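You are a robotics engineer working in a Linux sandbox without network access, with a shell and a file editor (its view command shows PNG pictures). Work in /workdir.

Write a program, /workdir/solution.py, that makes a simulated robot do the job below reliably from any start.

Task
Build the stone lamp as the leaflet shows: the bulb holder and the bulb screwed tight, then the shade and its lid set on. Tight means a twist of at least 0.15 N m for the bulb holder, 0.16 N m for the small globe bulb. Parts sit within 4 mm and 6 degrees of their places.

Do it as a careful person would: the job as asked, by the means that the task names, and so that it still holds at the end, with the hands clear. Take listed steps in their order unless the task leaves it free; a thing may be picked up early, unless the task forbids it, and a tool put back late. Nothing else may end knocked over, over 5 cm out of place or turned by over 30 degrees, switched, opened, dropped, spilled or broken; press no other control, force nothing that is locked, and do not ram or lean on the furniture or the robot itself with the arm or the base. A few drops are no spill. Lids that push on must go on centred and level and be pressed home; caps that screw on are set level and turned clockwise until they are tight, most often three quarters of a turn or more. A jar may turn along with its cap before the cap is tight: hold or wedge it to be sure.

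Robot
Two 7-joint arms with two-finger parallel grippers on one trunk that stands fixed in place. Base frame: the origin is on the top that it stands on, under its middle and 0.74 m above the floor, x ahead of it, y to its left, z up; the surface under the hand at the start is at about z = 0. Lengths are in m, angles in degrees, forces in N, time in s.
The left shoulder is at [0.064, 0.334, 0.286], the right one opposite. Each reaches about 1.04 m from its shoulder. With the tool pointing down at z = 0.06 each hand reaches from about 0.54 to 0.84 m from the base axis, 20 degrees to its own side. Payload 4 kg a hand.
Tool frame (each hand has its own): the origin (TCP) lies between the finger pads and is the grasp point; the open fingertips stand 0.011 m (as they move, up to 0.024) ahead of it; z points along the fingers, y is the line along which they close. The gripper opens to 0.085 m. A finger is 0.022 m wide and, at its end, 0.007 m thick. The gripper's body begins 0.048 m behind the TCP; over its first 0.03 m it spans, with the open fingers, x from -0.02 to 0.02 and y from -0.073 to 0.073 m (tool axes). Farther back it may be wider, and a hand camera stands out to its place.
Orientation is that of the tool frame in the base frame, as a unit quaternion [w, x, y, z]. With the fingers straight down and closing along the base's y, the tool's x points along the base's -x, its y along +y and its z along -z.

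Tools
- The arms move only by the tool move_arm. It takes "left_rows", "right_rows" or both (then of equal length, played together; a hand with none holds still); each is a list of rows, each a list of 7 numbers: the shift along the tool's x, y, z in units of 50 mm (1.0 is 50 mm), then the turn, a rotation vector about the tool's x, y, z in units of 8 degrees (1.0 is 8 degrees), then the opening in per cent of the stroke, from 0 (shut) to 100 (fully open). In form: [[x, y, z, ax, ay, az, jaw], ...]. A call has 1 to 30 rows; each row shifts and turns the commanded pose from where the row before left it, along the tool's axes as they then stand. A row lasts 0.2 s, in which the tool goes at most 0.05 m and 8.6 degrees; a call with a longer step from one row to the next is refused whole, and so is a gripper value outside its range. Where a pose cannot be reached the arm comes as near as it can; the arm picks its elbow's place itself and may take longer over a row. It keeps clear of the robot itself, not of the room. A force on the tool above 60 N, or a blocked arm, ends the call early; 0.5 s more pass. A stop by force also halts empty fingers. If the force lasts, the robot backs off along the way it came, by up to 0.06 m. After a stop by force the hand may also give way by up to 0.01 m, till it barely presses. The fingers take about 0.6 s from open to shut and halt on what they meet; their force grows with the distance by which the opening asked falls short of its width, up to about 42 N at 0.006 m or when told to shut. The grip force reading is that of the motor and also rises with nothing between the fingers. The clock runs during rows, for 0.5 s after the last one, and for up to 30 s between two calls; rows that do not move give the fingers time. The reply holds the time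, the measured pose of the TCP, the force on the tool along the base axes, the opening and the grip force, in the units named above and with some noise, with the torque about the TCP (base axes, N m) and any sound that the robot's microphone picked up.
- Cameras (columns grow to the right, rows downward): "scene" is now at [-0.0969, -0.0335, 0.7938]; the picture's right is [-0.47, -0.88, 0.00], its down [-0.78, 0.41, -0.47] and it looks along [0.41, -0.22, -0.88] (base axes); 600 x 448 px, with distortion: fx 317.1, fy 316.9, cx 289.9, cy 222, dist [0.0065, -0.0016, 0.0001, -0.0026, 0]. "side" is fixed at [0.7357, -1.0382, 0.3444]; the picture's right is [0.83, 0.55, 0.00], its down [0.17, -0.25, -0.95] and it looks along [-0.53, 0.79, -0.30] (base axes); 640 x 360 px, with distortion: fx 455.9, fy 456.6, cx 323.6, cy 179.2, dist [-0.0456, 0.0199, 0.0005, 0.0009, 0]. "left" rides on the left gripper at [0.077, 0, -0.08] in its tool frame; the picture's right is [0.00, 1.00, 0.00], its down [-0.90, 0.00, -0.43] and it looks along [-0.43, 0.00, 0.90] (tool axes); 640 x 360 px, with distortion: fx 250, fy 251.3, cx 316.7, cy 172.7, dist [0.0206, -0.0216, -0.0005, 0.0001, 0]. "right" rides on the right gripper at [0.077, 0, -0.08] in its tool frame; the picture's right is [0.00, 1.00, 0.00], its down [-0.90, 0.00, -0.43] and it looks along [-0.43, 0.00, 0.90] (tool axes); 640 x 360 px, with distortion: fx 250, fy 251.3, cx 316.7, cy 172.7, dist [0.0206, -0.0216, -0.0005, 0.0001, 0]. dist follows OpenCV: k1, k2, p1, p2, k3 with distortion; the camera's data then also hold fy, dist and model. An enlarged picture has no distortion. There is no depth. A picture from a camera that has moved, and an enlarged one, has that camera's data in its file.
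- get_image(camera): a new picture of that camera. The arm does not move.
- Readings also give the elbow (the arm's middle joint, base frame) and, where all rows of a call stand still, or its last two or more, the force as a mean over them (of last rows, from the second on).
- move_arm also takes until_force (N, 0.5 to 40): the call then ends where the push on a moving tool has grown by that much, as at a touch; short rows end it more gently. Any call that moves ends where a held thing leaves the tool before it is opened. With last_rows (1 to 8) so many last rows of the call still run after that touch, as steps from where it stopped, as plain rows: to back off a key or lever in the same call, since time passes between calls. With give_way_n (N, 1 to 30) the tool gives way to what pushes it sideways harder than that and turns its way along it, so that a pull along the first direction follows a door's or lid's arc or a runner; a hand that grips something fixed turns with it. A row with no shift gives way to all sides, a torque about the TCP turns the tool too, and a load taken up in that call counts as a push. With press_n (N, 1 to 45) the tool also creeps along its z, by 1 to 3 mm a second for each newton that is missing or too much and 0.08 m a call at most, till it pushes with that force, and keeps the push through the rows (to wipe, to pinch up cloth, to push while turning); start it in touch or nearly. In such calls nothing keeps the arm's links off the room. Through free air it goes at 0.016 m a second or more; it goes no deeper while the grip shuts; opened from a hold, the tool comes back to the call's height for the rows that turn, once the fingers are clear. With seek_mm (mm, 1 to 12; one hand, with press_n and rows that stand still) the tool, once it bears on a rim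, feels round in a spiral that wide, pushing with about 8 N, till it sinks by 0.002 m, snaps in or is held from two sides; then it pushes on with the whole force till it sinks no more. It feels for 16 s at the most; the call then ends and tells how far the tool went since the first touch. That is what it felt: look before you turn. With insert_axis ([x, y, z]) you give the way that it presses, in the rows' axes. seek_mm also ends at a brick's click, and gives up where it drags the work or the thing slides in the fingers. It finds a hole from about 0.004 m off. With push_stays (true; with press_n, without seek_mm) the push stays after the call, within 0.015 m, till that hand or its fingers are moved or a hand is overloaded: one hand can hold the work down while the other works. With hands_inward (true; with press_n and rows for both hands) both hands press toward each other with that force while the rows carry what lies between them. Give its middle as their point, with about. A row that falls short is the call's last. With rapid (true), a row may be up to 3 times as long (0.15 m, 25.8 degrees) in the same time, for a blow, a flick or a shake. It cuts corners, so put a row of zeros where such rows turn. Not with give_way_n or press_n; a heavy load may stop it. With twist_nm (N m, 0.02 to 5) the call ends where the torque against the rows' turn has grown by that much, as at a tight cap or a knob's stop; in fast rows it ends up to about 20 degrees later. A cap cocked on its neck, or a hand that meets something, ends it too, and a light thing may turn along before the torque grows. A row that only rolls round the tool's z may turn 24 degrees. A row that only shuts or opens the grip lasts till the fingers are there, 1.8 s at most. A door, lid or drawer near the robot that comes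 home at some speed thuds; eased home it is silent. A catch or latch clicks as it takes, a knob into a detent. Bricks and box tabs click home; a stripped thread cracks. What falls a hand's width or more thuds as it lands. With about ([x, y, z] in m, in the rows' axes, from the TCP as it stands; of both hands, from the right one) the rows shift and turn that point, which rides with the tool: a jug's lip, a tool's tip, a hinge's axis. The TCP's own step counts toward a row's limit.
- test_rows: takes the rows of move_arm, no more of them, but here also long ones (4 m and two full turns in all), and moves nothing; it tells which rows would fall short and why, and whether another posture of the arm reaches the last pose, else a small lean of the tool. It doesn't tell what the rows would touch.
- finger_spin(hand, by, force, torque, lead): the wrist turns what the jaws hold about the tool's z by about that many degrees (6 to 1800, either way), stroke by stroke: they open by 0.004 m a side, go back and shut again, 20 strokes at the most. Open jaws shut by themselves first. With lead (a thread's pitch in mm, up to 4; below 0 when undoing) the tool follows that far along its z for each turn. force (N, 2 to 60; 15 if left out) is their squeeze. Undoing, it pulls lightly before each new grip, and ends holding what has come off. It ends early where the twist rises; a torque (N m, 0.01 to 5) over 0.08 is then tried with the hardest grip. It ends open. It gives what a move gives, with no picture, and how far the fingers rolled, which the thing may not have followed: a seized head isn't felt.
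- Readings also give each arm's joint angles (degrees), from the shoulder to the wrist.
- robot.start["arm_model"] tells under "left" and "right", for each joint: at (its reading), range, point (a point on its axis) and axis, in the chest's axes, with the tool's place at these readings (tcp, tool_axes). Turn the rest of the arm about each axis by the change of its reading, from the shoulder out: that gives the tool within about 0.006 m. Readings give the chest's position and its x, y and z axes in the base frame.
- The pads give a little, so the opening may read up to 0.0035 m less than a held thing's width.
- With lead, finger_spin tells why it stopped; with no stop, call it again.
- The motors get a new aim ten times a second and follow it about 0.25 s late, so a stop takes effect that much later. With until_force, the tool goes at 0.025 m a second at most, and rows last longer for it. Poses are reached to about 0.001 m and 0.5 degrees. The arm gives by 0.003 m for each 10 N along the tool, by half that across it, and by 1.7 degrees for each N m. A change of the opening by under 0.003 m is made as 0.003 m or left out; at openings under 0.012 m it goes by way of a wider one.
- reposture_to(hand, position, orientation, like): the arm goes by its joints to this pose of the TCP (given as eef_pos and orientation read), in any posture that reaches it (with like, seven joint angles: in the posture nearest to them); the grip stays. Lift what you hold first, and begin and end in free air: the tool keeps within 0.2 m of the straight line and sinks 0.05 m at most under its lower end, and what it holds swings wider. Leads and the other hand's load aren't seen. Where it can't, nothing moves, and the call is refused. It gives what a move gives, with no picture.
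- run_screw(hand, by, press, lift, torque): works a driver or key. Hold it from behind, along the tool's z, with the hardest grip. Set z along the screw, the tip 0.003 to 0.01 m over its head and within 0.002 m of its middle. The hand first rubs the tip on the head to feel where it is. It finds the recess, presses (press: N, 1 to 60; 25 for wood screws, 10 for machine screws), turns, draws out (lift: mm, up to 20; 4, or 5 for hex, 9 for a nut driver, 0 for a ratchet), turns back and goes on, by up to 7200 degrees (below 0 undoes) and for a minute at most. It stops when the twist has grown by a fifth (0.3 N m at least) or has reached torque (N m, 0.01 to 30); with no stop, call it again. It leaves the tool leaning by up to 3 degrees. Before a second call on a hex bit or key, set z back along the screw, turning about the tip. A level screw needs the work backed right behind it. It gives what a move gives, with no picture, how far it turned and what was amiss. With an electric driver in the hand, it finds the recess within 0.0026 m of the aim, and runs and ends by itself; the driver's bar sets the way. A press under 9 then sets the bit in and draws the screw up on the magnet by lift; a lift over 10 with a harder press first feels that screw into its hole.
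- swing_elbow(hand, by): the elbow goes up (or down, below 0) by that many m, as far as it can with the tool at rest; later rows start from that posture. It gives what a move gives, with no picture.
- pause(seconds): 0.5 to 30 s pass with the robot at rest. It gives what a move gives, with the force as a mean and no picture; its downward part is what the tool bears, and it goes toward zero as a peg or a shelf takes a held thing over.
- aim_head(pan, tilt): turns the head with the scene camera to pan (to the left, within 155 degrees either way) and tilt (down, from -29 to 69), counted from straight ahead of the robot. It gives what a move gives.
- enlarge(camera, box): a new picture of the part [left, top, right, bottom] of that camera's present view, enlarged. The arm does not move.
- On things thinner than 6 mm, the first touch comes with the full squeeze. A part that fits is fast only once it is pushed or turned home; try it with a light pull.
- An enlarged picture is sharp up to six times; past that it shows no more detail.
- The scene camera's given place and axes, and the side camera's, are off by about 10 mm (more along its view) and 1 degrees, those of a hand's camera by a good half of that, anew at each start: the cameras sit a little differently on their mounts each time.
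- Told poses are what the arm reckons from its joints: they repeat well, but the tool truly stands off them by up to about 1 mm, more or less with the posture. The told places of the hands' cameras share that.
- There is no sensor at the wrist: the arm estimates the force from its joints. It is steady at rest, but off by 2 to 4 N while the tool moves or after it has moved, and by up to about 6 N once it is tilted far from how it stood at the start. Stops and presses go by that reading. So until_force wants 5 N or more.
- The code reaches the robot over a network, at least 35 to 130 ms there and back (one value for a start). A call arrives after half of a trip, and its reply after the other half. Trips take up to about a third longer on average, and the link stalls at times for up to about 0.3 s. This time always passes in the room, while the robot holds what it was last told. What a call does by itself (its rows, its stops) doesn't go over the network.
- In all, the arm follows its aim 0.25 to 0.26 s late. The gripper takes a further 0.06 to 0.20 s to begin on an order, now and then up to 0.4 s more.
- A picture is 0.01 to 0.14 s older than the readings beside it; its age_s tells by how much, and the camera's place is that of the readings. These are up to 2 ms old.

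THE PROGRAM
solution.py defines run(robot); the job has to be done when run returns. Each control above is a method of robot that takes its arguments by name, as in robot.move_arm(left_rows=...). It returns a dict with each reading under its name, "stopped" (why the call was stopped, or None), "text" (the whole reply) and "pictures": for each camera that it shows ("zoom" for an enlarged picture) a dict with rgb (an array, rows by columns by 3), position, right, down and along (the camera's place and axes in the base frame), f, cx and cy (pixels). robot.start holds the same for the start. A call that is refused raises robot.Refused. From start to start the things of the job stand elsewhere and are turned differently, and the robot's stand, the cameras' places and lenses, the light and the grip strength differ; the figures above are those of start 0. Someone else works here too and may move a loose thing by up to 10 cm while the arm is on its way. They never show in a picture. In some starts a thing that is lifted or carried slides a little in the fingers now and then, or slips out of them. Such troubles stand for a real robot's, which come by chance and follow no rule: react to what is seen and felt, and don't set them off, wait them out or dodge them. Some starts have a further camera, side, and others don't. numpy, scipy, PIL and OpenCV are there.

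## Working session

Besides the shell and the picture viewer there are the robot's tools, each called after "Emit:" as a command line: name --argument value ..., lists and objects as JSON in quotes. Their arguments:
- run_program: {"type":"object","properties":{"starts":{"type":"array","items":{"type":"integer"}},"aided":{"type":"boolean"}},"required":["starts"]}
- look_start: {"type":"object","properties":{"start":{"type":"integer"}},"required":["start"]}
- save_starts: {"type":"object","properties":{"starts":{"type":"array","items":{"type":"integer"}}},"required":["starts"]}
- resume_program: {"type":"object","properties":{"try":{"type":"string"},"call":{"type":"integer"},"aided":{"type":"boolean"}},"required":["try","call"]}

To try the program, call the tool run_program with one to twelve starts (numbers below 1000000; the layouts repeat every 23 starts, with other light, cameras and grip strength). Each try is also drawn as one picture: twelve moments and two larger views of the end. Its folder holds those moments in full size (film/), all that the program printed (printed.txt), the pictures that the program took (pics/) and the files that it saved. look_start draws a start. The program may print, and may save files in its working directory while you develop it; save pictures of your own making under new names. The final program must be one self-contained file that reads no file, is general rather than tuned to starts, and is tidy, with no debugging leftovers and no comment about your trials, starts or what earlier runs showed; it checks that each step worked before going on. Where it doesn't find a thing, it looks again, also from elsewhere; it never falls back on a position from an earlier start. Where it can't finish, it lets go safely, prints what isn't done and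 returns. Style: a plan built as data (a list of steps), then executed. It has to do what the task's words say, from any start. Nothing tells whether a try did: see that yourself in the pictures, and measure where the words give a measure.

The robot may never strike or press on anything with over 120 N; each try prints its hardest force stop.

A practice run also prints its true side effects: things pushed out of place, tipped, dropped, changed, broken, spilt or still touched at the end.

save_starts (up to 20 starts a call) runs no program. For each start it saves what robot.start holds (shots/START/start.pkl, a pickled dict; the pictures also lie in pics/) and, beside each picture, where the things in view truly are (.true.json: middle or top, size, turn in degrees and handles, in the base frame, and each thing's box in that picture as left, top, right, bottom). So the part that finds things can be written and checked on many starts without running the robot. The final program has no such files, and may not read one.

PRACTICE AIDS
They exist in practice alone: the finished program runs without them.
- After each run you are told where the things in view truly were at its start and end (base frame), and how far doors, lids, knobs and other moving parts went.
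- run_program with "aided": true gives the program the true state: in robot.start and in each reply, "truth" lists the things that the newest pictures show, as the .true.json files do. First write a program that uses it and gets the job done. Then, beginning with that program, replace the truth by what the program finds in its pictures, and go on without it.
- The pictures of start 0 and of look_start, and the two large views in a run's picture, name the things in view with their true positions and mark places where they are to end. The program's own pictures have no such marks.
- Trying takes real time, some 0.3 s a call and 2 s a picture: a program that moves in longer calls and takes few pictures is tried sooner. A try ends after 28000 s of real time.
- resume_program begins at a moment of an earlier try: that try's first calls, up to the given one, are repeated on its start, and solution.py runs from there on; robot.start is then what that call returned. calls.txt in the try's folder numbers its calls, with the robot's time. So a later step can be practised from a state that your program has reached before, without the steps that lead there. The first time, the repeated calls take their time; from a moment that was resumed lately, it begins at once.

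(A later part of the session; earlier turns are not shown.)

```bash
cd /workdir; cat src/g_arm.py src/h_survey.py
```

```text
# ----------------------------------------------------------------------------- an arm

UPPER_ARM, FOREARM, WRIST = 0.4208, 0.3143, 0.3095
JOINT_RANGES = np.array([[-125, 125], [-45, 105], [-1, 1], [14, 141], [-140, 140], [12, 112], [-166, 166]], float)
JOINT_WEIGHTS = np.array([1, 1, 0, 1, 0.6, 0.6, 0.25])
TRAVEL_ROOM = 0.025


class Arm:
    """Readings, kinematics and motions of one arm. Joint angles are kept with the signs that
    make both arms alike; planning leaves the third joint at zero, with the elbow up."""

    def __init__(self, robot, readings, room, name):
        self.robot, self.readings, self.room, self.name = robot, readings, room, name
        self.side = 1 if name == "left" else -1
        self.signs = np.array([-self.side, 1, self.side, 1, self.side, 1, self.side])
        self.shoulder = np.array(readings["chest position"]) + [0.06, 0.33 * self.side, 0]
        self.other, self.held, self.jaws = None, None, STROKE
        self.mount, self.grey = Pose(np.zeros(3)), np.full(3, 100.0)

    def read(self, key):
        return np.array(self.readings[f"{self.name}_{key}"], float)

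    @property
    def pose(self):
        return Pose(self.read("eef_pos"), Rotation.from_quat(np.roll(self.read("orientation"), -1)).as_matrix())

    @property
    def opening(self):
        return float(self.read("opening"))

    @property
    def plumb(self):
        """Straight down, in the tool's axes."""
        return (self.pose.R.T @ -UP).tolist()

    def call(self, control, **arguments):
        reply = getattr(self.robot, control)(**arguments)
        self.readings.update({key: value for key, value in reply.items() if key != "pictures"})
        return reply

    # kinematics

    def links(self, q):
        """Elbow, wrist and tool pose for these joint angles."""
        upper = rot_z(q[0]) @ rot_y(q[1])
        lower = upper @ rot_z(q[2]) @ rot_y(q[3])
        R = lower @ rot_z(q[4]) @ rot_y(q[5]) @ rot_z(q[6] + 180)
        elbow = self.shoulder + UPPER_ARM * upper[:, 2]
        wrist = elbow + FOREARM * lower[:, 2]
        return elbow, wrist, Pose(wrist + WRIST * R[:, 2], R)

    def solve(self, pose):
        """Joint angles for a tool pose; they may lie out of range."""
        w = pose.p - WRIST * pose.axis - self.shoulder
        far = np.linalg.norm(w)
        bend = np.arccos(np.clip((far ** 2 - UPPER_ARM ** 2 - FOREARM ** 2) / (2 * UPPER_ARM * FOREARM), -1, 1))
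        lift = np.arccos(w[2] / far) - np.arctan2(FOREARM * np.sin(bend), UPPER_ARM + FOREARM * np.cos(bend))
        swing = np.arctan2(w[1], w[0])
        m = (rot_z(np.degrees(swing)) @ rot_y(np.degrees(lift + bend))).T @ pose.R
        hand = np.arctan2(m[1, 2], m[0, 2]), np.arccos(np.clip(m[2, 2], -1, 1)), np.arctan2(-m[2, 1], m[2, 0])
        return np.degrees([swing, lift, 0, bend, *hand])

    def slack(self, pose):
        """By how many degrees the tightest joint stays within its range at this pose."""
        q = self.solve(pose)
        return float(np.delete(np.minimum(q - JOINT_RANGES[:, 0], JOINT_RANGES[:, 1] - q), 2).min())

    def joints(self):
        q, true = self.solve(self.pose), self.signs * self.read("joint angles")
        q[6] += 360 * np.round((true[6] - q[6]) / 360)
        return q

    def posts(self, parked=False):
        """The arm as thick rods, for the other one to keep clear of."""
        elbow, wrist, tool = self.links(self.solve(self.berth()) if parked else self.signs * self.read("joint angles"))
        return [(self.shoulder, elbow, 0.065), (elbow, wrist, 0.06), (wrist, tool.p - 0.1 * tool.axis, 0.06),
                (tool.outward(np.array([0.03, 0, -0.13])), tool.p - 0.05 * tool.axis, 0.085)]

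    # keeping clear

    def balls(self):
        """The hand, roughly, and what it holds."""
        balls = [BODY[::3], BODY[-15:], finger_balls(round(self.opening, 3))[::3]]
        if self.held is not None:
            balls.append(with_radius(self.held.pose.outward(self.held.shape.skin[::2])))
        return np.vstack(balls)

    def gaps(self, poses, balls, things, parked=False):
        """For each ball of the arm at these poses: its gap to the ground, and to anything else."""
        spots = []
        for pose in poses:
            elbow, wrist, _ = self.links(self.solve(pose))
            spots += [np.column_stack([pose.outward(balls[:, :3]), balls[:, 3]]),
                      with_radius(np.linspace(elbow, wrist, 6), 0.05)]
        points, radii = np.vstack(spots)[:, :3], np.vstack(spots)[:, 3]
        rest = np.minimum(self.room.fixture_distance(points, self.other.posts(parked)),
                          self.room.thing_distance(points, things))
        return self.room.ground_distance(points) - radii, rest - radii

    def clearance(self, poses, balls):
        return float(np.min(self.gaps(poses, balls, self.room.things())))

    def sweep(self, stops):
        """Poses, one row apart, along straight lines between these joint angles."""
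        path, last = [self.links(stops[0])[2]], None
        for start, end in zip(stops, stops[1:]):
            for q in np.linspace(start, end, int(np.abs(end - start).sum() / 2) + 2):
                pose = self.links(q)[2]
                far, swing = path[-1].gap(pose)
                if far > 0.04 or swing > 8:
                    path.append(last)
                last = pose
            path.append(last)
        return path

    def detour(self, start, goal, clear):
        """Joint angles on a way round things, found by growing branches from both ends till they meet."""
        def grow(tree, aim):
            branch = min(tree, key=lambda branch: np.linalg.norm((branch[-1] - aim) * JOINT_WEIGHTS))
            steps = np.linspace(branch[-1], aim, int(np.linalg.norm((branch[-1] - aim) * JOINT_WEIGHTS) / 2.5) + 2)[1:]
            reached = list(takewhile(lambda q: clear(self.links(q)[2]), steps))
            tree.append(branch + reached[-1:])
            return len(reached) == len(steps)

        random, trees = np.random.default_rng(0), ([[start]], [[goal]])
        for _ in range(600):
            spot, angles = random.uniform([0.2, -0.6, 0.12], [0.55, 0.6, 0.45]), random.uniform([0, -60], [360, 60])
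            aim = Pose(spot, downward(*angles))
            if self.slack(aim) > 0 and all([grow(tree, self.solve(aim)) for tree in trees]):
                return trees[0][-1] + trees[1][-1][-2::-1]
        return None

    def route(self, goal, searching=True):
        """The lowest way to the goal with room to spare, else the roomiest that will do, else
        a detour if one is searched for, else None."""
        balls, start, here = self.balls(), self.pose, self.joints()
        ends = [(end, 0.7 * self.clearance([end], balls) - 0.001) for end in (start, goal)]

        def lack(path):
            gaps = np.min(self.gaps(path, balls, self.room.things()), axis=0).reshape(len(path), -1).min(axis=1)
            wanted = np.array([min(TRAVEL_ROOM, *(gap + 0.15 * np.linalg.norm(pose.p - end.p) for end, gap in ends))
                               for pose in path])
            return max(0, np.max(wanted - gaps)) if np.all(gaps >= np.minimum(wanted, 0.4 * wanted)) else np.inf

        best, least = None, np.inf
        for height in (0.0, 0.15, 0.21, 0.27, 0.33, 0.39, 0.45):
            tops = [self.solve(end.raised(max(0, height - end.p[2]))) for end in (start, goal)]
            tops[0][6] += 360 * np.round((here[6] - tops[0][6]) / 360)
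            tops = [np.clip(q, JOINT_RANGES[:, 0] - 4, JOINT_RANGES[:, 1] + 4) for q in tops]
            path = self.sweep([here, *tops, self.solve(goal)])
            best, least = min((best, least), (path, lack(path)), key=lambda way: way[1])
            if least == 0:
                break
        if least > 0.008 and searching:
            stops = self.detour(here, self.solve(goal), lambda pose: lack([pose]) < 0.006)
            best = self.sweep(stops) if stops else best
        return best and best[1:-1] + [goal]

    # moving

    def play(self, rows, **options):
        """Runs rows with the jaws as they are; returns why they were stopped, if they were."""
        for first in range(0, len(rows), 30):
            batch = [[*map(float, row), 100 * self.jaws / STROKE] for row in rows[first:first + 30]]
            stopped = self.call("move_arm", **{f"{self.name}_rows": batch}, **options)["stopped"]
            if self.held is not None and self.opening < 1.6 * self.held.shape.band[0]:
                kind, self.held = self.held.kind, None
                raise Trouble(f"the {kind} slipped out of the {self.name} hand")
            if stopped:
                return stopped
        return None

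    def follow(self, *poses, step=0.04, **options):
        """Goes through these poses in straight lines."""
        rows, last = [], self.pose
        for pose in poses:
            start, (far, swing) = last, last.gap(pose)
            count = int(max(far / step, swing / 8.3, 0) + 0.9999)
            for k in range(count):
                following = start.toward(pose, (k + 1) / count)
                move, last = last.inverse() @ following, following
                rows.append([*move.p / 0.05, *Rotation.from_matrix(move.R).as_rotvec(degrees=True) / 8])
        return self.play(rows, **options)

    def is_at(self, pose, distance=0.004, angle=2.0):
        far, swing = self.pose.gap(pose)
        return far < distance and swing < angle

    def settle(self, pose):
        """Goes straight to a near pose, and takes out what error is left."""
        for _ in range(3):
            if self.is_at(pose, 0.0004, 0.4):
                return
            self.follow(pose, step=0.015)
        if not self.is_at(pose, 0.002):
            raise Trouble(f"the {self.name} hand does not reach a pose it needs")

    def head_for(self, goal):
        path = self.route(goal)
        if path is None:
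            raise Trouble(f"there is no clear way for the {self.name} hand")
        self.follow(*path, step=0.045)

    def travel(self, goal):
        for attempt in range(4):
            if attempt == 2:
                self.straighten()
            if not self.is_at(goal):
                self.head_for(goal)
            if self.is_at(goal):
                return
        raise Trouble(f"the {self.name} hand does not get where it should")

    def is_twisted(self):
        """Whether the shoulder has wound itself up, so that it may run into its stops."""
        return np.abs(self.read("joint angles")[[0, 2]]).max() > 115 or abs(self.read("joint angles")[2]) > 90

    def straighten(self):
        """Brings the arm back into its plain posture, high in front of its shoulder."""
        plain = Pose(np.array([0.42, self.shoulder[1], 0.4]), downward(0))
        for like in ({"like": (self.signs * self.solve(plain)).tolist()}, {}):
            self.head_for(plain)
            if self.pose.p[2] > 0.36:
                with suppress(self.robot.Refused):
                    self.call("reposture_to", hand=self.name, position=plain.p.tolist(), orientation=[0, 1, 0, 0],
                              **like)
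                    return

    def set_jaws(self, opening):
        self.jaws = min(opening, STROKE)
        self.play([np.zeros(6)])

    def berth(self):
        """A pose out at the arm's own side, where it leaves the board to the other one."""
        y = self.side * max(0.4, self.side * self.room.board.p[1] + 0.42)
        aside = y - self.shoulder[1]
        ahead = np.sqrt(max(0.3 ** 2 - aside ** 2, 0.1 ** 2))
        return Pose(np.array([self.shoulder[0] + ahead, y, 0.38]), downward(heading_of([ahead, aside])))

    def park(self):
        self.travel(self.berth())

    # looking

    def picture(self, box=(0, 0, 640, 360)):
        return self.robot.enlarge(camera=self.name, box=[float(v) for v in box])["pictures"]["zoom"]

    def view(self, box=(0, 0, 640, 360)):
        return View(self.picture(box), self.grey, self.mount, self.pose, self.opening)

    def close_up(self, point, radius):
        """An enlarged view of a ball around the point."""
        lens = self.robot.start["pictures"][self.name]
        x, y, z = (self.pose @ CAMERA @ self.mount).inward(point)
        z = max(z, 0.02)
        half = np.clip(lens["f"] * radius * (x * x + y * y + z * z) ** 0.5 / z ** 2, 32, 180)
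        u = np.clip(lens["cx"] + lens["f"] * x / z, half, 640 - half)
        v = np.clip(lens["cy"] + lens["f"] * y / z, half, 360 - half)
        return self.view((u - half, v - half, u + half, v + half))


# ----------------------------------------------------------------------------- board, leaflet and lamp

def flat_grid(xs, ys, height):
    return np.stack([*np.meshgrid(xs, ys, indexing="ij"), np.full((len(xs), len(ys)), height)], axis=-1)


def greyness(views, points):
    """At these points: 1 where the views show grey or white, -1 where they show wood."""
    seen = np.array([view.shows(points) for view in views])
    grey = np.array([2 * view.sample(view.paint("grey"), points) - 1 for view in views])
    return (seen * grey).sum(axis=0) / np.maximum(seen.sum(axis=0), 1)


def best_place(evidence, inside, around):
    """Where a mask is most unlike the band around it: the cell, and by how much."""
    kernel = inside / inside.sum() - around / around.sum()
    scores = cv2.filter2D(evidence, -1, kernel, borderType=cv2.BORDER_CONSTANT)
    return np.unravel_index(scores.argmax(), scores.shape), float(scores.max())


def find_board(views):
    """The board's pose: a grey rectangle with wood all round it."""
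    cell = 0.005
    grid = flat_grid(np.arange(0, 0.8, cell), np.arange(-0.9, 0.9, cell), BOARD_TOP)
    evidence = np.zeros(grid.shape[:2])
    for view in views:
        warm, seen = tones(view.sample(view.rgb, grid), view.grey)[1], view.shows(grid)
        evidence += seen * np.clip((np.percentile(warm[seen], [15, 85]).mean() - warm) / 0.15, -1, 1) / len(views)
    patch = flat_grid(np.arange(-55, 56) * cell, np.arange(-85, 86) * cell, 0)
    trials = []
    for yaw in range(-24, 25, 3):
        outside = box_distance((patch @ rot_z(yaw))[..., :2], 0, BOARD_HALF - BOARD_TRIM)
        place, score = best_place(evidence, (outside < 0) & (outside > -0.04), (outside > 0.004) & (outside < 0.025))
        trials.append((score, Pose(grid[place] * [1, 1, 0], rot_z(yaw))))
    score, board = max(trials, key=lambda trial: trial[0])
    if score < 0.5:
        raise Trouble("the board is not to be seen")
    return board


def board_grey(view, board):
    """The colour that the lit board has in this camera."""
    grid = board.outward(flat_grid(*(np.linspace(-0.9, 0.9, 60) * half for half in BOARD_HALF), BOARD_TOP))
    colours = view.sample(view.rgb, grid)[view.shows(grid)]
    if len(colours) < 300:
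        raise Trouble("too little of the board is in view")
    light, warm, _ = tones(colours, view.grey)
    plain = np.abs(warm - np.median(warm)) < 0.1
    return np.median(colours[plain & (light >= np.percentile(light[plain], 30))], axis=0)


def align_border(pose, sides, things, views, reaches, turning):
    """Slides a grey or white face over the table till its sides lie on the pictures' edges. A side
    has a start, an end and a way out, and shows from outside (1), from inside (-1) or always (0)."""
    spots = [np.linspace(start, end, int(np.linalg.norm(np.subtract(end, start)) / 0.005))[1:-1]
             for start, end, *_ in sides]
    normals, facing = (np.repeat([side[k] for side in sides], list(map(len, spots)), axis=0) for k in (2, 3))
    for reach in reaches:
        points, across = pose.outward(np.vstack(spots)), normals @ pose.R.T
        rows, offsets, weights = [np.zeros((0, 3))], [[]], [[]]
        for view in views:
            seen = view.shows(points) & ~hidden_by(things)(view, points)
            seen &= facing * ((view.camera.p - points) * across).sum(axis=1) >= 0
            if seen.sum() > 8:
                offset, plain, _ = find_edges(view, "grey", points[seen], across[seen], seen[seen], reach)
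                rows.append(np.column_stack([across[seen, :2], np.cross(points - pose.p, across)[seen, 2]]))
                offsets.append(offset)
                weights.append(plain)
        firm = np.diag([1, 1, 0.2 if turning else 1e3])
        step = solve(np.vstack(rows), np.concatenate(offsets), np.concatenate(weights), reach, firm, np.zeros(3))
        pose = Pose(pose.p + [*step[:2], 0], rot_z(np.degrees(step[2])) @ pose.R)
    return pose


def align_fixtures(room, views, reaches, turning=True):
    """Corrects the places of the board and the leaflet, which is a tent with open ends."""
    (x, y), z = BOARD_HALF - BOARD_TRIM, BOARD_TOP
    sides = [((s * x, -y, z), (s * x, y, z), (s, 0, 0), 0) for s in (1, -1)]
    sides += [((-x, s * y, z), (x, s * y, z), (0, s, 0), 0) for s in (1, -1)]
    room.board = align_border(room.board, sides, room.things(), views, reaches, turning)
    if room.leaflet is not None:
        y, sides = LEAFLET_HALF, [((0, -LEAFLET_HALF, 0), (0, LEAFLET_HALF, 0), (-1, 0, 0), 0)]
        for s, (lean, facing) in product((1, -1), ((LEAFLET_LEAN, -1), (90, 1))):
            sides.append(((0, s * y, 0), 0.12 * direction(0, lean) + [0, s * y, 0], (0, s, 0), facing))
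        room.leaflet = align_border(room.leaflet, sides, room.things(), views, (2 * reaches[0], *reaches), turning)


def find_leaflet(views, board):
    """The middle of the leaflet's foot: a pale slope that rises from the wood behind the board."""
    cell, trials = 0.005, []
    ys = np.arange(-0.7, 0.7, cell)
    width = np.abs(np.arange(-50, 51) * cell)[None] - LEAFLET_HALF
    for x in BOARD_HALF[0] + np.arange(0.01, 0.2, 0.004):
        slope = flat_grid(np.linspace(0.002, 0.011, 4), ys, 0)
        slope[..., 2] = slope[..., 0] / np.tan(np.radians(LEAFLET_LEAN))
        before = flat_grid(np.array([-0.009, -0.004]), ys, 0)
        pale, wood = (greyness(views, board.outward(g + [x, 0, 0])).mean(axis=0) for g in (slope, before))
        (_, at), score = best_place((pale - np.maximum(wood, -0.5))[None], width < 0, width > 0)
        trials.append((score, board @ Pose(np.array([x, ys[at], 0]))))
    score, foot = max(trials, key=lambda trial: trial[0])
    return foot if score > 0.3 else None


def find_lamp(views, board):
    """The lamp's foot is the one wide round thing on the board."""
    cell = 0.004
    grid = board.outward(flat_grid(*(np.arange(-half, half, cell) for half in BOARD_HALF + 0.03), 0.025))
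    brown = sum(view.shows(grid) * view.sample(view.paint("brown"), grid) for view in views) / len(views)
    far = np.linalg.norm(flat_grid(*[np.arange(-22, 23) * cell] * 2, 0), axis=-1)
    place, score = best_place(brown - 0.5 * greyness(views, grid), far < 0.06, (far > 0.07) & (far < 0.085))
    if score < 0.35:
        raise Trouble("the lamp base is not to be seen")
    return Pose(np.append(grid[place][:2], BOARD_TOP))


def match_pads(view, reach):
    """Pairs the borders of the pads' pale flanks with the picture's edges, as match does."""
    x, ys, zs = PAD_FLANK
    (inner, outer), (near, far) = np.add(ys, view.opening / 2), np.add(zs, fingertip(view.opening))
    corners = np.array([[x, inner, near], [x, inner, far], [x, outer, far], [x, outer, near]])
    sides = np.roll(corners, -1, axis=0) - corners
    points = np.vstack([corners + share * sides for share in np.linspace(0.2, 0.8, 12)])
    points, along = (np.vstack([v, v * [1, -1, 1]]) for v in (points, np.tile(sides, (12, 1))))
    points, along = view.tool.outward(points), along @ view.tool.R.T
    across = unit(np.cross(points - view.camera.p, along))
    offsets, plain, _ = find_edges(view, "grey", points, across, np.zeros(len(points), bool), reach)
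    return points, across, offsets, plain


def mount_rows(view, points, across):
    """How far edges move across their lines as the camera shifts and turns on its mount."""
    return np.hstack([-across @ view.camera.R, np.cross(across, points - view.camera.p) @ view.camera.R])


def align_lamp(room, views, reaches, in_hand=(), above=0.0, arm=None, pads=None):
    """Puts the lamp's lines above some height on the pictures' edges and tells how well they fit.
    Given the arm, and perhaps a view of its pads, it also works out how its camera truly sits."""
    before = room.lamp.p[:2]
    for reach in reaches:
        pieces, rows, offsets, weights = room.lamp_pieces(), [], [], []
        for view, piece in product(views, pieces):
            if piece[0] is FOOT and reach < 0.002 or piece[1].p[2] + piece[0].height < above:
                continue
            others = [other for other in pieces if other is not piece] + room.things()[len(pieces):] + list(in_hand)
            points, across, offset, weight, *_ = match(*piece, view, reach, 0.002, hidden_by(others))
            high = points[:, 2] > above
            rows.append(np.hstack([across[:, :2], mount_rows(view, points, across)])[high])
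            offsets.append(offset[high])
            weights.append(weight[high])
        if pads is not None:
            pads.mount = arm.mount
            points, across, offset, weight = match_pads(pads, reach)
            rows.append(np.hstack([0 * across[:, :2], mount_rows(pads, points, across)]))
            offsets.append(offset)
            weights.append(10 * weight)
        rows, offsets, weights = np.vstack(rows), np.concatenate(offsets), np.concatenate(weights)
        firm, off = np.diag([0.7] * 2 + [1e4] * 6), np.zeros(8)
        if above:
            off[:2] = room.lamp.p[:2] - before
        if arm is not None:
            firm = np.diag([0.1, 0.1, 0.4, 0.4, 0.1, 0.2, 0.2, 0.2])
            off[2:] = *arm.mount.p, *Rotation.from_matrix(arm.mount.R).as_rotvec()
        step = solve(rows, offsets, weights, reach, firm, -firm @ off)
        room.lamp = room.lamp.shifted([*step[:2], 0])
        if arm is not None:
            arm.mount = arm.mount @ Pose(step[2:5], turn(step[5:]))
            for view in views:
                view.mount = arm.mount
    return float(np.sum(weights / (1 + (offsets / 0.0006) ** 2)) / max(len(weights), 40))


def viewpoints(arm, target, distance, lean, aside=0.0):
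    """Poses in reach from which the hand's camera shows the target, above the fingertips."""
    offset = CAMERA.outward(distance * unit(np.array([np.tan(np.radians(aside)), -0.15, 1])))
    poses = [Pose(target - R @ offset, R) for R in (downward(heading, lean) for heading in range(0, 360, 15))]
    return [pose for pose in poses if arm.slack(pose) > 3]


def go_to_any(arm, poses):
    """Goes to the first of these poses that is well clear, and tells whether there was one."""
    poses = [pose for pose in poses if pose.p[2] > 0.13 and arm.clearance([pose], arm.balls()) > 0.03]
    for pose, searching in [(pose, False) for pose in poses] + [(pose, True) for pose in poses[:1]]:
        if arm.route(pose, searching):
            arm.travel(pose)
            return True
    return False


def fit_mount(arm, stations, pads):
    """Works out the lamp's place and the camera's mount from views all round the lamp, each
    station with a wide view first; tells how well the worst station fits."""
    room, views = arm.room, sum(stations, [])
    align_lamp(room, [station[0] for station in stations], (0.022, 0.016, 0.012, 0.008, 0.005), arm=arm)
    for view in views:
        view.mount = arm.mount
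    align_lamp(room, views, (0.005, 0.003, 0.002, 0.0015), arm=arm)
    align_lamp(room, views, (0.0025, 0.0018, 0.0012, 0.001), arm=arm, pads=pads)
    lamp = room.lamp
    worst = min(align_lamp(room, station, (0.001,)) for station in stations)
    room.lamp = lamp
    return worst


def calibrate(arm):
    """Views the lamp from several sides, to find where it is and how the camera sits; tells
    whether the views agree."""
    room, stations, places = arm.room, [], []
    tour = [(-130, 0.27, 5, 15), (-75, 0.25, -25, -20), (-20, 0.33, -5, 0), (30, 0.25, -25, 20),
            (80, 0.27, 5, -15), (130, 0.25, -20, 0)]
    for wrist_turn, distance, lean, aside in tour:
        poses = viewpoints(arm, room.on_lamp(0.08).p, distance, lean, aside)
        if go_to_any(arm, sorted(poses, key=lambda pose: abs(arm.solve(pose)[6] - wrist_turn))):
            wide = arm.close_up(room.on_lamp(0.05).p, 0.11)
            align_lamp(room, [wide], (0.024, 0.016, 0.01, 0.006, 0.004, 0.002))
            stations.append([wide, arm.close_up(room.on_lamp(0.03).p, 0.03), arm.close_up(room.on_lamp(0.15).p, 0.025)])
            places.append(room.lamp.p)
            room.lamp = Pose(np.mean(places, axis=0))
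    return len(stations) >= 3 and fit_mount(arm, stations, arm.view()) > 0.13
```

```bash
cd /workdir; cat src/i_scan.py src/j_plan.py
```

```text
# ----------------------------------------------------------------------------- the loose parts

DARK_PAINTS = ("brown", "green", "red", "blue", "purple")


def in_sight(arm, view, point):
    """Whether neither the robot nor the leaflet stands between the camera and the point."""
    ray = np.linspace(point + 0.01 * unit(view.camera.p - point), view.camera.p, 40)
    return arm.room.fixture_distance(ray, arm.other.posts() + arm.posts()[:1]).min() > 0


def examine(arm, kind, point):
    """Looks closely at what may be a part of this kind; notes and returns what it is, or None."""
    room = arm.room
    view = arm.close_up(point, 0.6 * SHAPES[kind].size + 0.008)
    others = room.lamp_pieces() + [(part.shape, part.pose) for part in room.apart_from(kind, point)]
    part = identify([like for like in lookalikes(kind) if like in room.to_build], view, point, room, others)
    if part.score < PLAIN_ENOUGH or min(post_distance(part.middle, *post) for post in ROBOT_POSTS) < 0.015:
        return None
    room.note(part)
    return part


def forget_gone(arm, view):
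    """Strikes out the parts whose places are in plain view and empty, not just covered by the part that is due."""
    room = arm.room
    for part in list(room.parts):
        skin = part.pose.outward(part.shape.skin[::7])
        seen = view.shows(skin, 0.004) & ~hidden_by(room.things(but=part))(view, skin)
        if seen.all() and in_sight(arm, view, part.middle) and painted(part.shape, part.pose, view) < 0.15:
            if not any(painted(part.shape, part.pose, view, SHAPES[due].paint) > 0.5 for due in room.to_build[:1]):
                room.parts.remove(part)


def unexplained(view, kind, room, grid):
    """This kind's paint at these points, apart from what may belong to known things. The part
    that is due may have fallen on one of them."""
    paint, perches = SHAPES[kind].paint, DARK_PAINTS if kind == room.to_build[0] else ()
    known = np.any([silhouette(shape, pose, view) for shape, pose in room.things()
                    if shape.paint == paint or shape.paint not in perches], axis=0)
    known = cv2.dilate(known.astype(np.float32), np.ones((5, 5)))
    return view.sample(view.paint(paint) * (1 - known), grid)


def off_fixtures(view, room, grid):
    """Which of these points do not show against the foot of the leaflet or of the robot."""
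    eye = view.camera.p
    on_table = eye + (grid - eye) * eye[2] / (eye[2] - grid[..., 2:])
    return np.minimum(room.fixture_distance(grid), room.fixture_distance(on_table)) > 0.006


def scan(arm):
    """Brings the list of loose parts up to date with all that the hand's camera shows from here."""
    room, view, cell = arm.room, arm.view(), 0.003
    forget_gone(arm, view)
    grid = room.board.outward(flat_grid(*(np.arange(-half, half, cell) for half in BOARD_HALF + 0.35), 0.02))
    far = np.linalg.norm(flat_grid(*[np.arange(-16, 17) * cell] * 2, 0), axis=-1)
    wanted = [kind for kind in SHAPES if room.missing(kind) > 0]
    if not wanted:
        return view
    seen = view.shows(grid) & (np.linalg.norm(grid - view.camera.p, axis=-1) < 0.7)
    bare = seen & off_fixtures(view, room, grid)
    for kind in sorted(wanted, key=lambda kind: -SHAPES[kind].size):
        shape, looks = SHAPES[kind], 0
        unseen = cv2.dilate(1 - seen.astype(np.uint8), (far < 0.7 * shape.radius).astype(np.uint8))
        kernel = np.where(far < shape.radius, 1 / np.sum(far < shape.radius), 0)
        halo = (far > shape.radius + 0.006) & (far < shape.radius + 0.016)
        kernel -= (1 if shape.paint == "white" else 0.3) * halo / halo.sum()
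        untried = unseen == 0
        for _ in range(15):
            if room.missing(kind) <= 0 or looks > room.to_build.count(kind) + 2:
                break
            paint = unexplained(view, kind, room, grid) * bare
            scores = cv2.filter2D(paint, -1, kernel) * untried
            if scores.max() < 0.25:
                break
            point = grid[np.unravel_index(scores.argmax(), scores.shape)]
            untried &= np.linalg.norm(grid - point, axis=-1) > shape.radius + 0.005
            for _ in range(3):
                weights = paint * (np.linalg.norm(grid - point, axis=-1) < 0.55 * shape.size) + 1e-9
                point = np.tensordot(weights, grid) / weights.sum()
            if in_sight(arm, view, point):
                looks += 1
                examine(arm, kind, point)
    return view


# ----------------------------------------------------------------------------- choosing a grip

LEANS = (0, 15, -15, 32, -32, 45, -45, 60, -60, 75, -75, 90, -90, 115, -115, 135, -135)
ROLLS = range(0, 360, 15)
HOVER = 0.06
LONGEST_SLIDE = 0.055


@dataclass(frozen=True)
class Put:
    """Brings a part down on the lamp. Its underside meets the lamp at the height entry and rests
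    at seat, both counted from the lamp's underside. It is best held with this lean between the
    pads. A ring may slide the last bit by itself."""
    kind: str
    entry: float
    seat: float
    lean: float = 0.0
    ring: bool = False

    def __str__(self):
        return f"put the {self.kind} on"


@dataclass(frozen=True)
class Screw:
    """Turns the topmost part, of this pitch, till it is tight with its underside at seat."""
    kind: str
    pitch: float
    seat: float

    def __str__(self):
        return f"screw the {self.kind} tight"


@dataclass
class Pick:
    """A way to take a part where it is so wide or, given a slide, to draw or push it that far."""
    arm: Arm
    part: Part
    tool: Pose
    held: Pose = None
    width: float = 0.0
    opening: float = 0.0
    cost: float = 0.0
    space: float = 0.0
    slide: np.ndarray = None
    drawn: bool = False

    @property
    def hover(self):
        return self.tool.shifted(-HOVER * self.tool.axis)

    @property
    def by_rim(self):
        return self.width > 2 * self.part.shape.band[0]

    @property
    def at_hand(self):
        return self.arm.is_at(self.hover, 0.04, 35)

    @property
    def effort(self):
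        return 0.0005 * self.arm.pose.gap(self.tool)[1] + 0.15 * (not self.at_hand)

    def likeness(self, picks):
        """How many of these picks are much like this one."""
        gaps = [old.tool.gap(self.tool) for old in picks if old.arm is self.arm]
        return sum(far < 0.03 and swing < 25 for far, swing in gaps)


def tool_pose(place, roll, held):
    """Where the tool is when the part that it holds like this is at the place."""
    return place @ Pose(np.zeros(3), rot_z(roll)) @ held.inverse()


def hand_balls(*openings):
    return np.vstack([BODY] + [finger_balls(round(min(opening, STROKE), 4)) for opening in openings])


@lru_cache(maxsize=None)
def grips(shape, band, lean):
    """Where the part's origin may lie in the tool frame when its axis leans so between the
    pads, and a cost that is low for a long and central line of contact; cheapest first."""
    (radius, low, high), R = band, downward(0, lean).T
    tip = fingertip(2 * radius)
    middles = np.array([(x, 0, tip + z) for x in np.arange(-8, 9) * 0.0015 for z in np.arange(-0.026, 0.01, 0.001)])
    line = middles[:, None] + np.linspace(-0.5, 0.5, 30)[:, None] * (high - low) * R[:, 2]
    on_pad = np.all([(np.abs(shifted[..., 0]) < 0.0095) & (np.abs(shifted[..., 2] - tip + 0.017) < 0.017)
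                     for shifted in (line - 0.002 * R[:, 0], line + 0.002 * R[:, 0])], axis=0)
    length = on_pad.mean(axis=1) * (high - low)
    aside = np.abs((line[..., 0] * on_pad).sum(axis=1)) / np.maximum(on_pad.sum(axis=1), 1)
    costs = 0.003 / np.maximum(length, 1e-6) + 30 * aside + 3 * np.abs(middles[:, 2] - tip + 0.008)
    origins, balls = middles - R[:, 2] * (low + high) / 2, hand_balls(2 * radius + 0.006)
    balls = balls[balls[:, 2] > -0.1]
    usable = [k for k in np.argsort(costs) if length[k] > 0.002
              and (shape.distance((balls[:, :3] - origins[k]) @ R) - balls[:, 3]).min() > 0.002]
    return origins[usable], costs[usable]


def release_height(room, step, held):
    """How low the hand can bring a part that it holds like this before it meets the lamp."""
    width = 2 * SHAPES[step.kind].band[0]
    balls = hand_balls(width, width + 0.01)
    points = held.inward(balls[:, :3]) + room.lamp.p
    near = np.hypot(*(points - room.lamp.p)[:, :2].T) < FOOT.radius + balls[:, 3]
    heights = np.arange(step.seat, room.lamp_top() - room.lamp.p[2] + 0.004, 0.002)
    gaps = room.thing_distance(points[near] + heights[:, None, None] * UP, room.lamp_pieces(), 0.06) - balls[near, 3]
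    blocked = np.flatnonzero(gaps.min(axis=1) < 0.0005)
    return heights[blocked[-1]] + 0.002 if len(blocked) else step.seat


def lookout(room, step, roll, held):
    """The pose short of the lamp from which the camera shows both the lamp's top and the part."""
    back = rot_z(roll) @ [-SHAPES[step.kind].radius - 0.02, 0, 0]
    return tool_pose(Pose(np.append(room.lamp.p[:2], room.lamp_top() + 0.022) + back), roll, held)


def strain(arm, poses):
    """A cost for working near the joints' limits, at full stretch or far across the trunk;
    infinite beyond the limits."""
    slack, (swing, _, _, bend, *_) = min(arm.slack(pose) for pose in poses), arm.solve(poses[0])
    cost = 0.02 * max(0, 15 - slack) + 0.01 * max(0, 55 - bend) + 0.004 * max(0, -arm.side * swing - 60)
    return np.inf if slack < 1.5 else cost


def plan_entry(arm, step, held, near=None):
    """The cost, roll and release height for bringing the part on; the cost is infinite if it can't be."""
    room, shape = arm.room, SHAPES[step.kind]
    release = release_height(room, step, held)
    blinds_camera = held.outward(shape.skin)[:, 0].max() > 0.052
    thread_hidden = step.kind == "bulb" and held.axis[0] > 0.15
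    highest = min(step.entry - shape.height - 0.002, step.seat + LONGEST_SLIDE) if step.ring else step.seat
    if blinds_camera or thread_hidden or release > highest:
        return np.inf, 0, release
    options = []
    for roll in ROLLS:
        poses = [lookout(room, step, roll, held)]
        poses += [tool_pose(room.on_lamp(z), roll, held) for z in np.linspace(room.lamp_top(), release, 3)]
        swing = 0 if near is None else abs(arm.solve(poses[0])[6] - near)
        options.append((strain(arm, poses) + 0.0007 * swing, roll, poses))
    balls, loose = hand_balls(2 * shape.radius + 0.01)[::2], room.things()[len(room.lamp_pieces()):]
    for cost, roll, poses in sorted(options, key=lambda option: option[0]):
        if cost == np.inf or np.min(arm.gaps(poses, balls, loose, parked=True)) > 0.012:
            return cost + 15 * (release - step.seat), roll, release
    return np.inf, 0, release


def fingertip_points(*openings):
    boxes = [box for opening in openings for box in zip(*finger_boxes(opening))]
    ends = np.array(list(product((-1, 0, 1), (-1, 1), (1,))))
    return np.vstack([middle + half * ends for middle, half in boxes if middle[2] + half[2] > 0])


def rough_picks(arms, part, band, step, shunned):
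    """For each way to face the part, the best grip that keeps the fingertips off what it rests on
    and, as a last resort, one nearer to either edge of the pads."""
    shape, room, width = part.shape, arms[0].room, 2 * band[0]
    tips, floor = fingertip_points(width, width + 0.012), shape.lowest(part.pose)
    perch = floor + 0.001 if floor > BOARD_TOP + 0.005 else 0.0
    places = [part.pose, shape.flipped(part.pose)] if shape.flips else [part.pose]
    for place, lean, roll in product(places, LEANS, ROLLS):
        R = place.R @ downward(roll, lean)
        slant = angle_between(R[:, 2], -UP)
        origins, costs = grips(shape, band, lean) if slant < 63 else ((), ())
        if not len(origins):
            continue
        spots = place.p + (tips - origins[:, None]) @ R.T
        free = np.flatnonzero(np.minimum(room.ground_distance(spots), spots[..., 2] - perch).min(axis=1) > 0.0012)
        aside = origins[free, 0] - origins[free[:1], 0]
        for arm, k in product(arms, [*free[:1], *free[aside > 0.004][:1], *free[aside < -0.004][:1]]):
            held = Pose(origins[k], downward(0, lean).T)
            pick = Pick(arm, part, tool_pose(place, roll, held), held, width)
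            pick.cost = costs[k] + (k != free[0]) + 0.012 * abs(lean - step.lean) + 0.015 * max(0, slant - 33)
            pick.cost += strain(arm, [pick.tool, pick.hover, pick.tool.raised(HOVER)])
            if pick.cost < np.inf:
                pick.cost += pick.effort + pick.likeness(shunned)
                yield pick


def useful_slides(arms, part):
    """Ways to slide a part over its floor, with what it gains in space and reach; the best first."""
    room = arms[0].room
    others, side = room.things(but=part), 1 if part.shape.lowest(part.pose) < BOARD_TOP / 2 else -1

    def space(spot):
        ledge = side * room.board_edge(spot)[0] + 0.01
        return min(room.thing_distance(spot[None], others)[0], room.fixture_distance(spot), ledge, 0.06)

    def worth(spot):
        from_shoulders = min(np.linalg.norm((spot - arm.shoulder)[:2]) for arm in arms)
        return space(spot) + 0.2 * (min(from_shoulders, 0.2) + min(spot[0], 0.1))

    needed = min(space(part.middle), part.shape.radius + 0.012) - 0.002
    slides = [far * direction(heading, 90) for far, heading in product((0.03, 0.055), ROLLS)]
    gains = [(worth(part.middle + slide) - worth(part.middle), slide) for slide in slides
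             if min(space(part.middle + share * slide) for share in (0.25, 0.5, 0.75)) > needed]
    return sorted((gain for gain in gains if gain[0] > 0.006), key=lambda gain: -gain[0])


def behind(part, slide, R):
    """The tool pose with the shut fingers low behind the part, ready to push it along."""
    balls, floor = finger_balls(0.0)[::3, :3] @ R.T, part.shape.lowest(part.pose)
    spots = np.append(part.middle[:2], floor + min(part.middle[2] - floor, 0.015) - balls[:, 2].min())
    spots = spots - np.arange(0.015, 0.09, 0.002)[:, None] * unit(slide)
    gaps = part.shape.distance(part.pose.inward(spots[:, None] + balls)).min(axis=1)
    return Pose(spots[np.argmax(gaps > 0.003)], R)


def plan_slide(arms, part, shunned):
    """A way to get a hemmed-in part into the open: a ring is drawn under the fingertips, or else
    it is pushed like any other part. None if there is no way."""
    room, slides, options = arms[0].room, useful_slides([arms[0], arms[0].other], part), []
    top = np.append(part.middle[:2], part.shape.highest(part.pose))
    ways = [(*way, True) for way in slides[:3] if part.kind in STACK] + [(*way, False) for way in slides]
    for (gain, slide, drawn), arm, heading, lean in product(ways, arms, ROLLS, (0, 25, -25, 45, -45)):
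        R = downward(heading, lean)
        if arm.slack(Pose(top, R)) > 0:
            pick = Pick(arm, part, Pose(top - R @ [-0.011 * np.sign(lean), 0, fingertip(0)], R), slide=slide, drawn=drawn)
            pick.cost = 2.1 - 10 * gain + 0.004 * abs(lean) + (part.pose.tilt / 90 if drawn else 0.4) + pick.effort
            options.append(pick)
    best = None
    for pick in sorted(options, key=lambda pick: pick.cost):
        if best is not None and pick.cost >= best.cost:
            break
        if not pick.drawn:
            pick.tool = behind(part, pick.slide, pick.tool.R)
        poses = [pick.tool, pick.hover, pick.tool.shifted(pick.slide / 2), pick.tool.shifted(pick.slide)]
        pick.cost += strain(pick.arm, poses) + pick.likeness(shunned)
        if pick.cost < (np.inf if best is None else best.cost):
            ground, rest = pick.arm.gaps(poses, hand_balls(0.0)[::2], room.things(but=part), parked=True)
            pick.cost += 60 * max(0, 0.008 - rest.min())
            if ground.min() > 0.001 and rest.min() > 0 and (best is None or pick.cost < best.cost):
                best = pick
    return best


def plan_pick(arms, part, step, shunned):
    """The best way to take the part, with a view to bringing it on; None if there is none.
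    A part out of reach, or a ring with too little space round it (more is wanted after each
    miss), is slid out first."""
    best, entries, room, shape = None, {}, arms[0].room, part.shape
    bands = [shape.band, shape.rim] if shape.rim and part.pose.tilt > 100 else [shape.band]
    floor = shape.lowest(part.pose)
    around = [(other, pose) for other, pose in room.things(but=part) if other.highest(pose) > floor + 0.002]
    for pick in sorted((pick for band in bands for pick in rough_picks(arms, part, band, step, shunned)),
                       key=lambda pick: pick.cost):
        if best is not None and pick.cost >= best.cost:
            break
        poses = [pick.tool.toward(pick.hover, share) for share in (0, 0.08, 0.16, 0.25, 0.45, 1)]
        poses, width = poses + [pick.tool.raised(0.01), pick.tool.raised(0.025)], pick.width
        for spare, extra in ((0.014, 0), (0.008, 0.2)):
            ground, rest = pick.arm.gaps(poses, hand_balls(width, width + spare), around, parked=True)
            if ground.min() > 0.0005 and rest.min() > 0.0015:
                break
        else:
            continue
        key = pick.arm.name, width, *np.round([*pick.held.p / 0.002, pick.held.axis[0] * 50])
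        if key not in entries:
            entries[key] = 4 if pick.by_rim else min(plan_entry(pick.arm, step, pick.held)[0], 4)
        pick.opening, pick.space = width + spare, rest.min()
        pick.cost += extra + 40 * max(0, 0.012 - rest.min()) + entries[key]
        if best is None or pick.cost < best.cost:
            best = pick
    hemmed_in = best is None or step.ring and best.space < 0.004 + 0.003 * len(shunned)
    return (plan_slide(arms, part, shunned) if hemmed_in else None) or best


def plan_rests(arm):
    """Tool poses that set the held part down in the open, as near as can be to how it rests."""
    room, held = arm.room, arm.held
    lean = np.degrees(np.arctan2(held.pose.axis[0], -held.pose.axis[2]))
    stable = (75, -75) if held.kind == "bulb" else (0,)
    slants = sorted(range(-55, 56, 5), key=lambda slant: min(abs(slant - lean - tilt) for tilt in stable))
    ticks = [np.arange(0.04 - half, half - 0.035, 0.02) for half in BOARD_HALF]
    spots = room.board.outward(flat_grid(*ticks, BOARD_TOP)).reshape(-1, 3)
    space = np.minimum(room.thing_distance(spots, room.things()), room.ground_distance(spots + 0.02 * UP) * 10 - 0.1)
    worth = np.minimum(space, held.shape.size / 2 + 0.04) - 0.05 * np.abs(spots[:, 1])
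    balls = hand_balls(arm.opening, arm.opening + 0.01)
    for slant, spot, heading in product(slants[:7:2], spots[np.argsort(-worth)[:12]], range(0, 360, 30)):
        tool = Pose(np.zeros(3), downward(heading, slant))
        place = tool @ held.pose
        tool = tool.shifted(spot - [*held.shape.middle(place)[:2], held.shape.lowest(place)])
        tool = tool.raised(max(0.0, BOARD_TOP + 0.001 - tool.outward(finger_balls(0.03)[:, :3])[:, 2].min()))
        if strain(arm, [tool, tool.raised(HOVER)]) < np.inf:
            ground, rest = arm.gaps([tool], balls, room.things())
            if ground.min() > -0.002 and rest.min() > 0.008:
                yield tool
```

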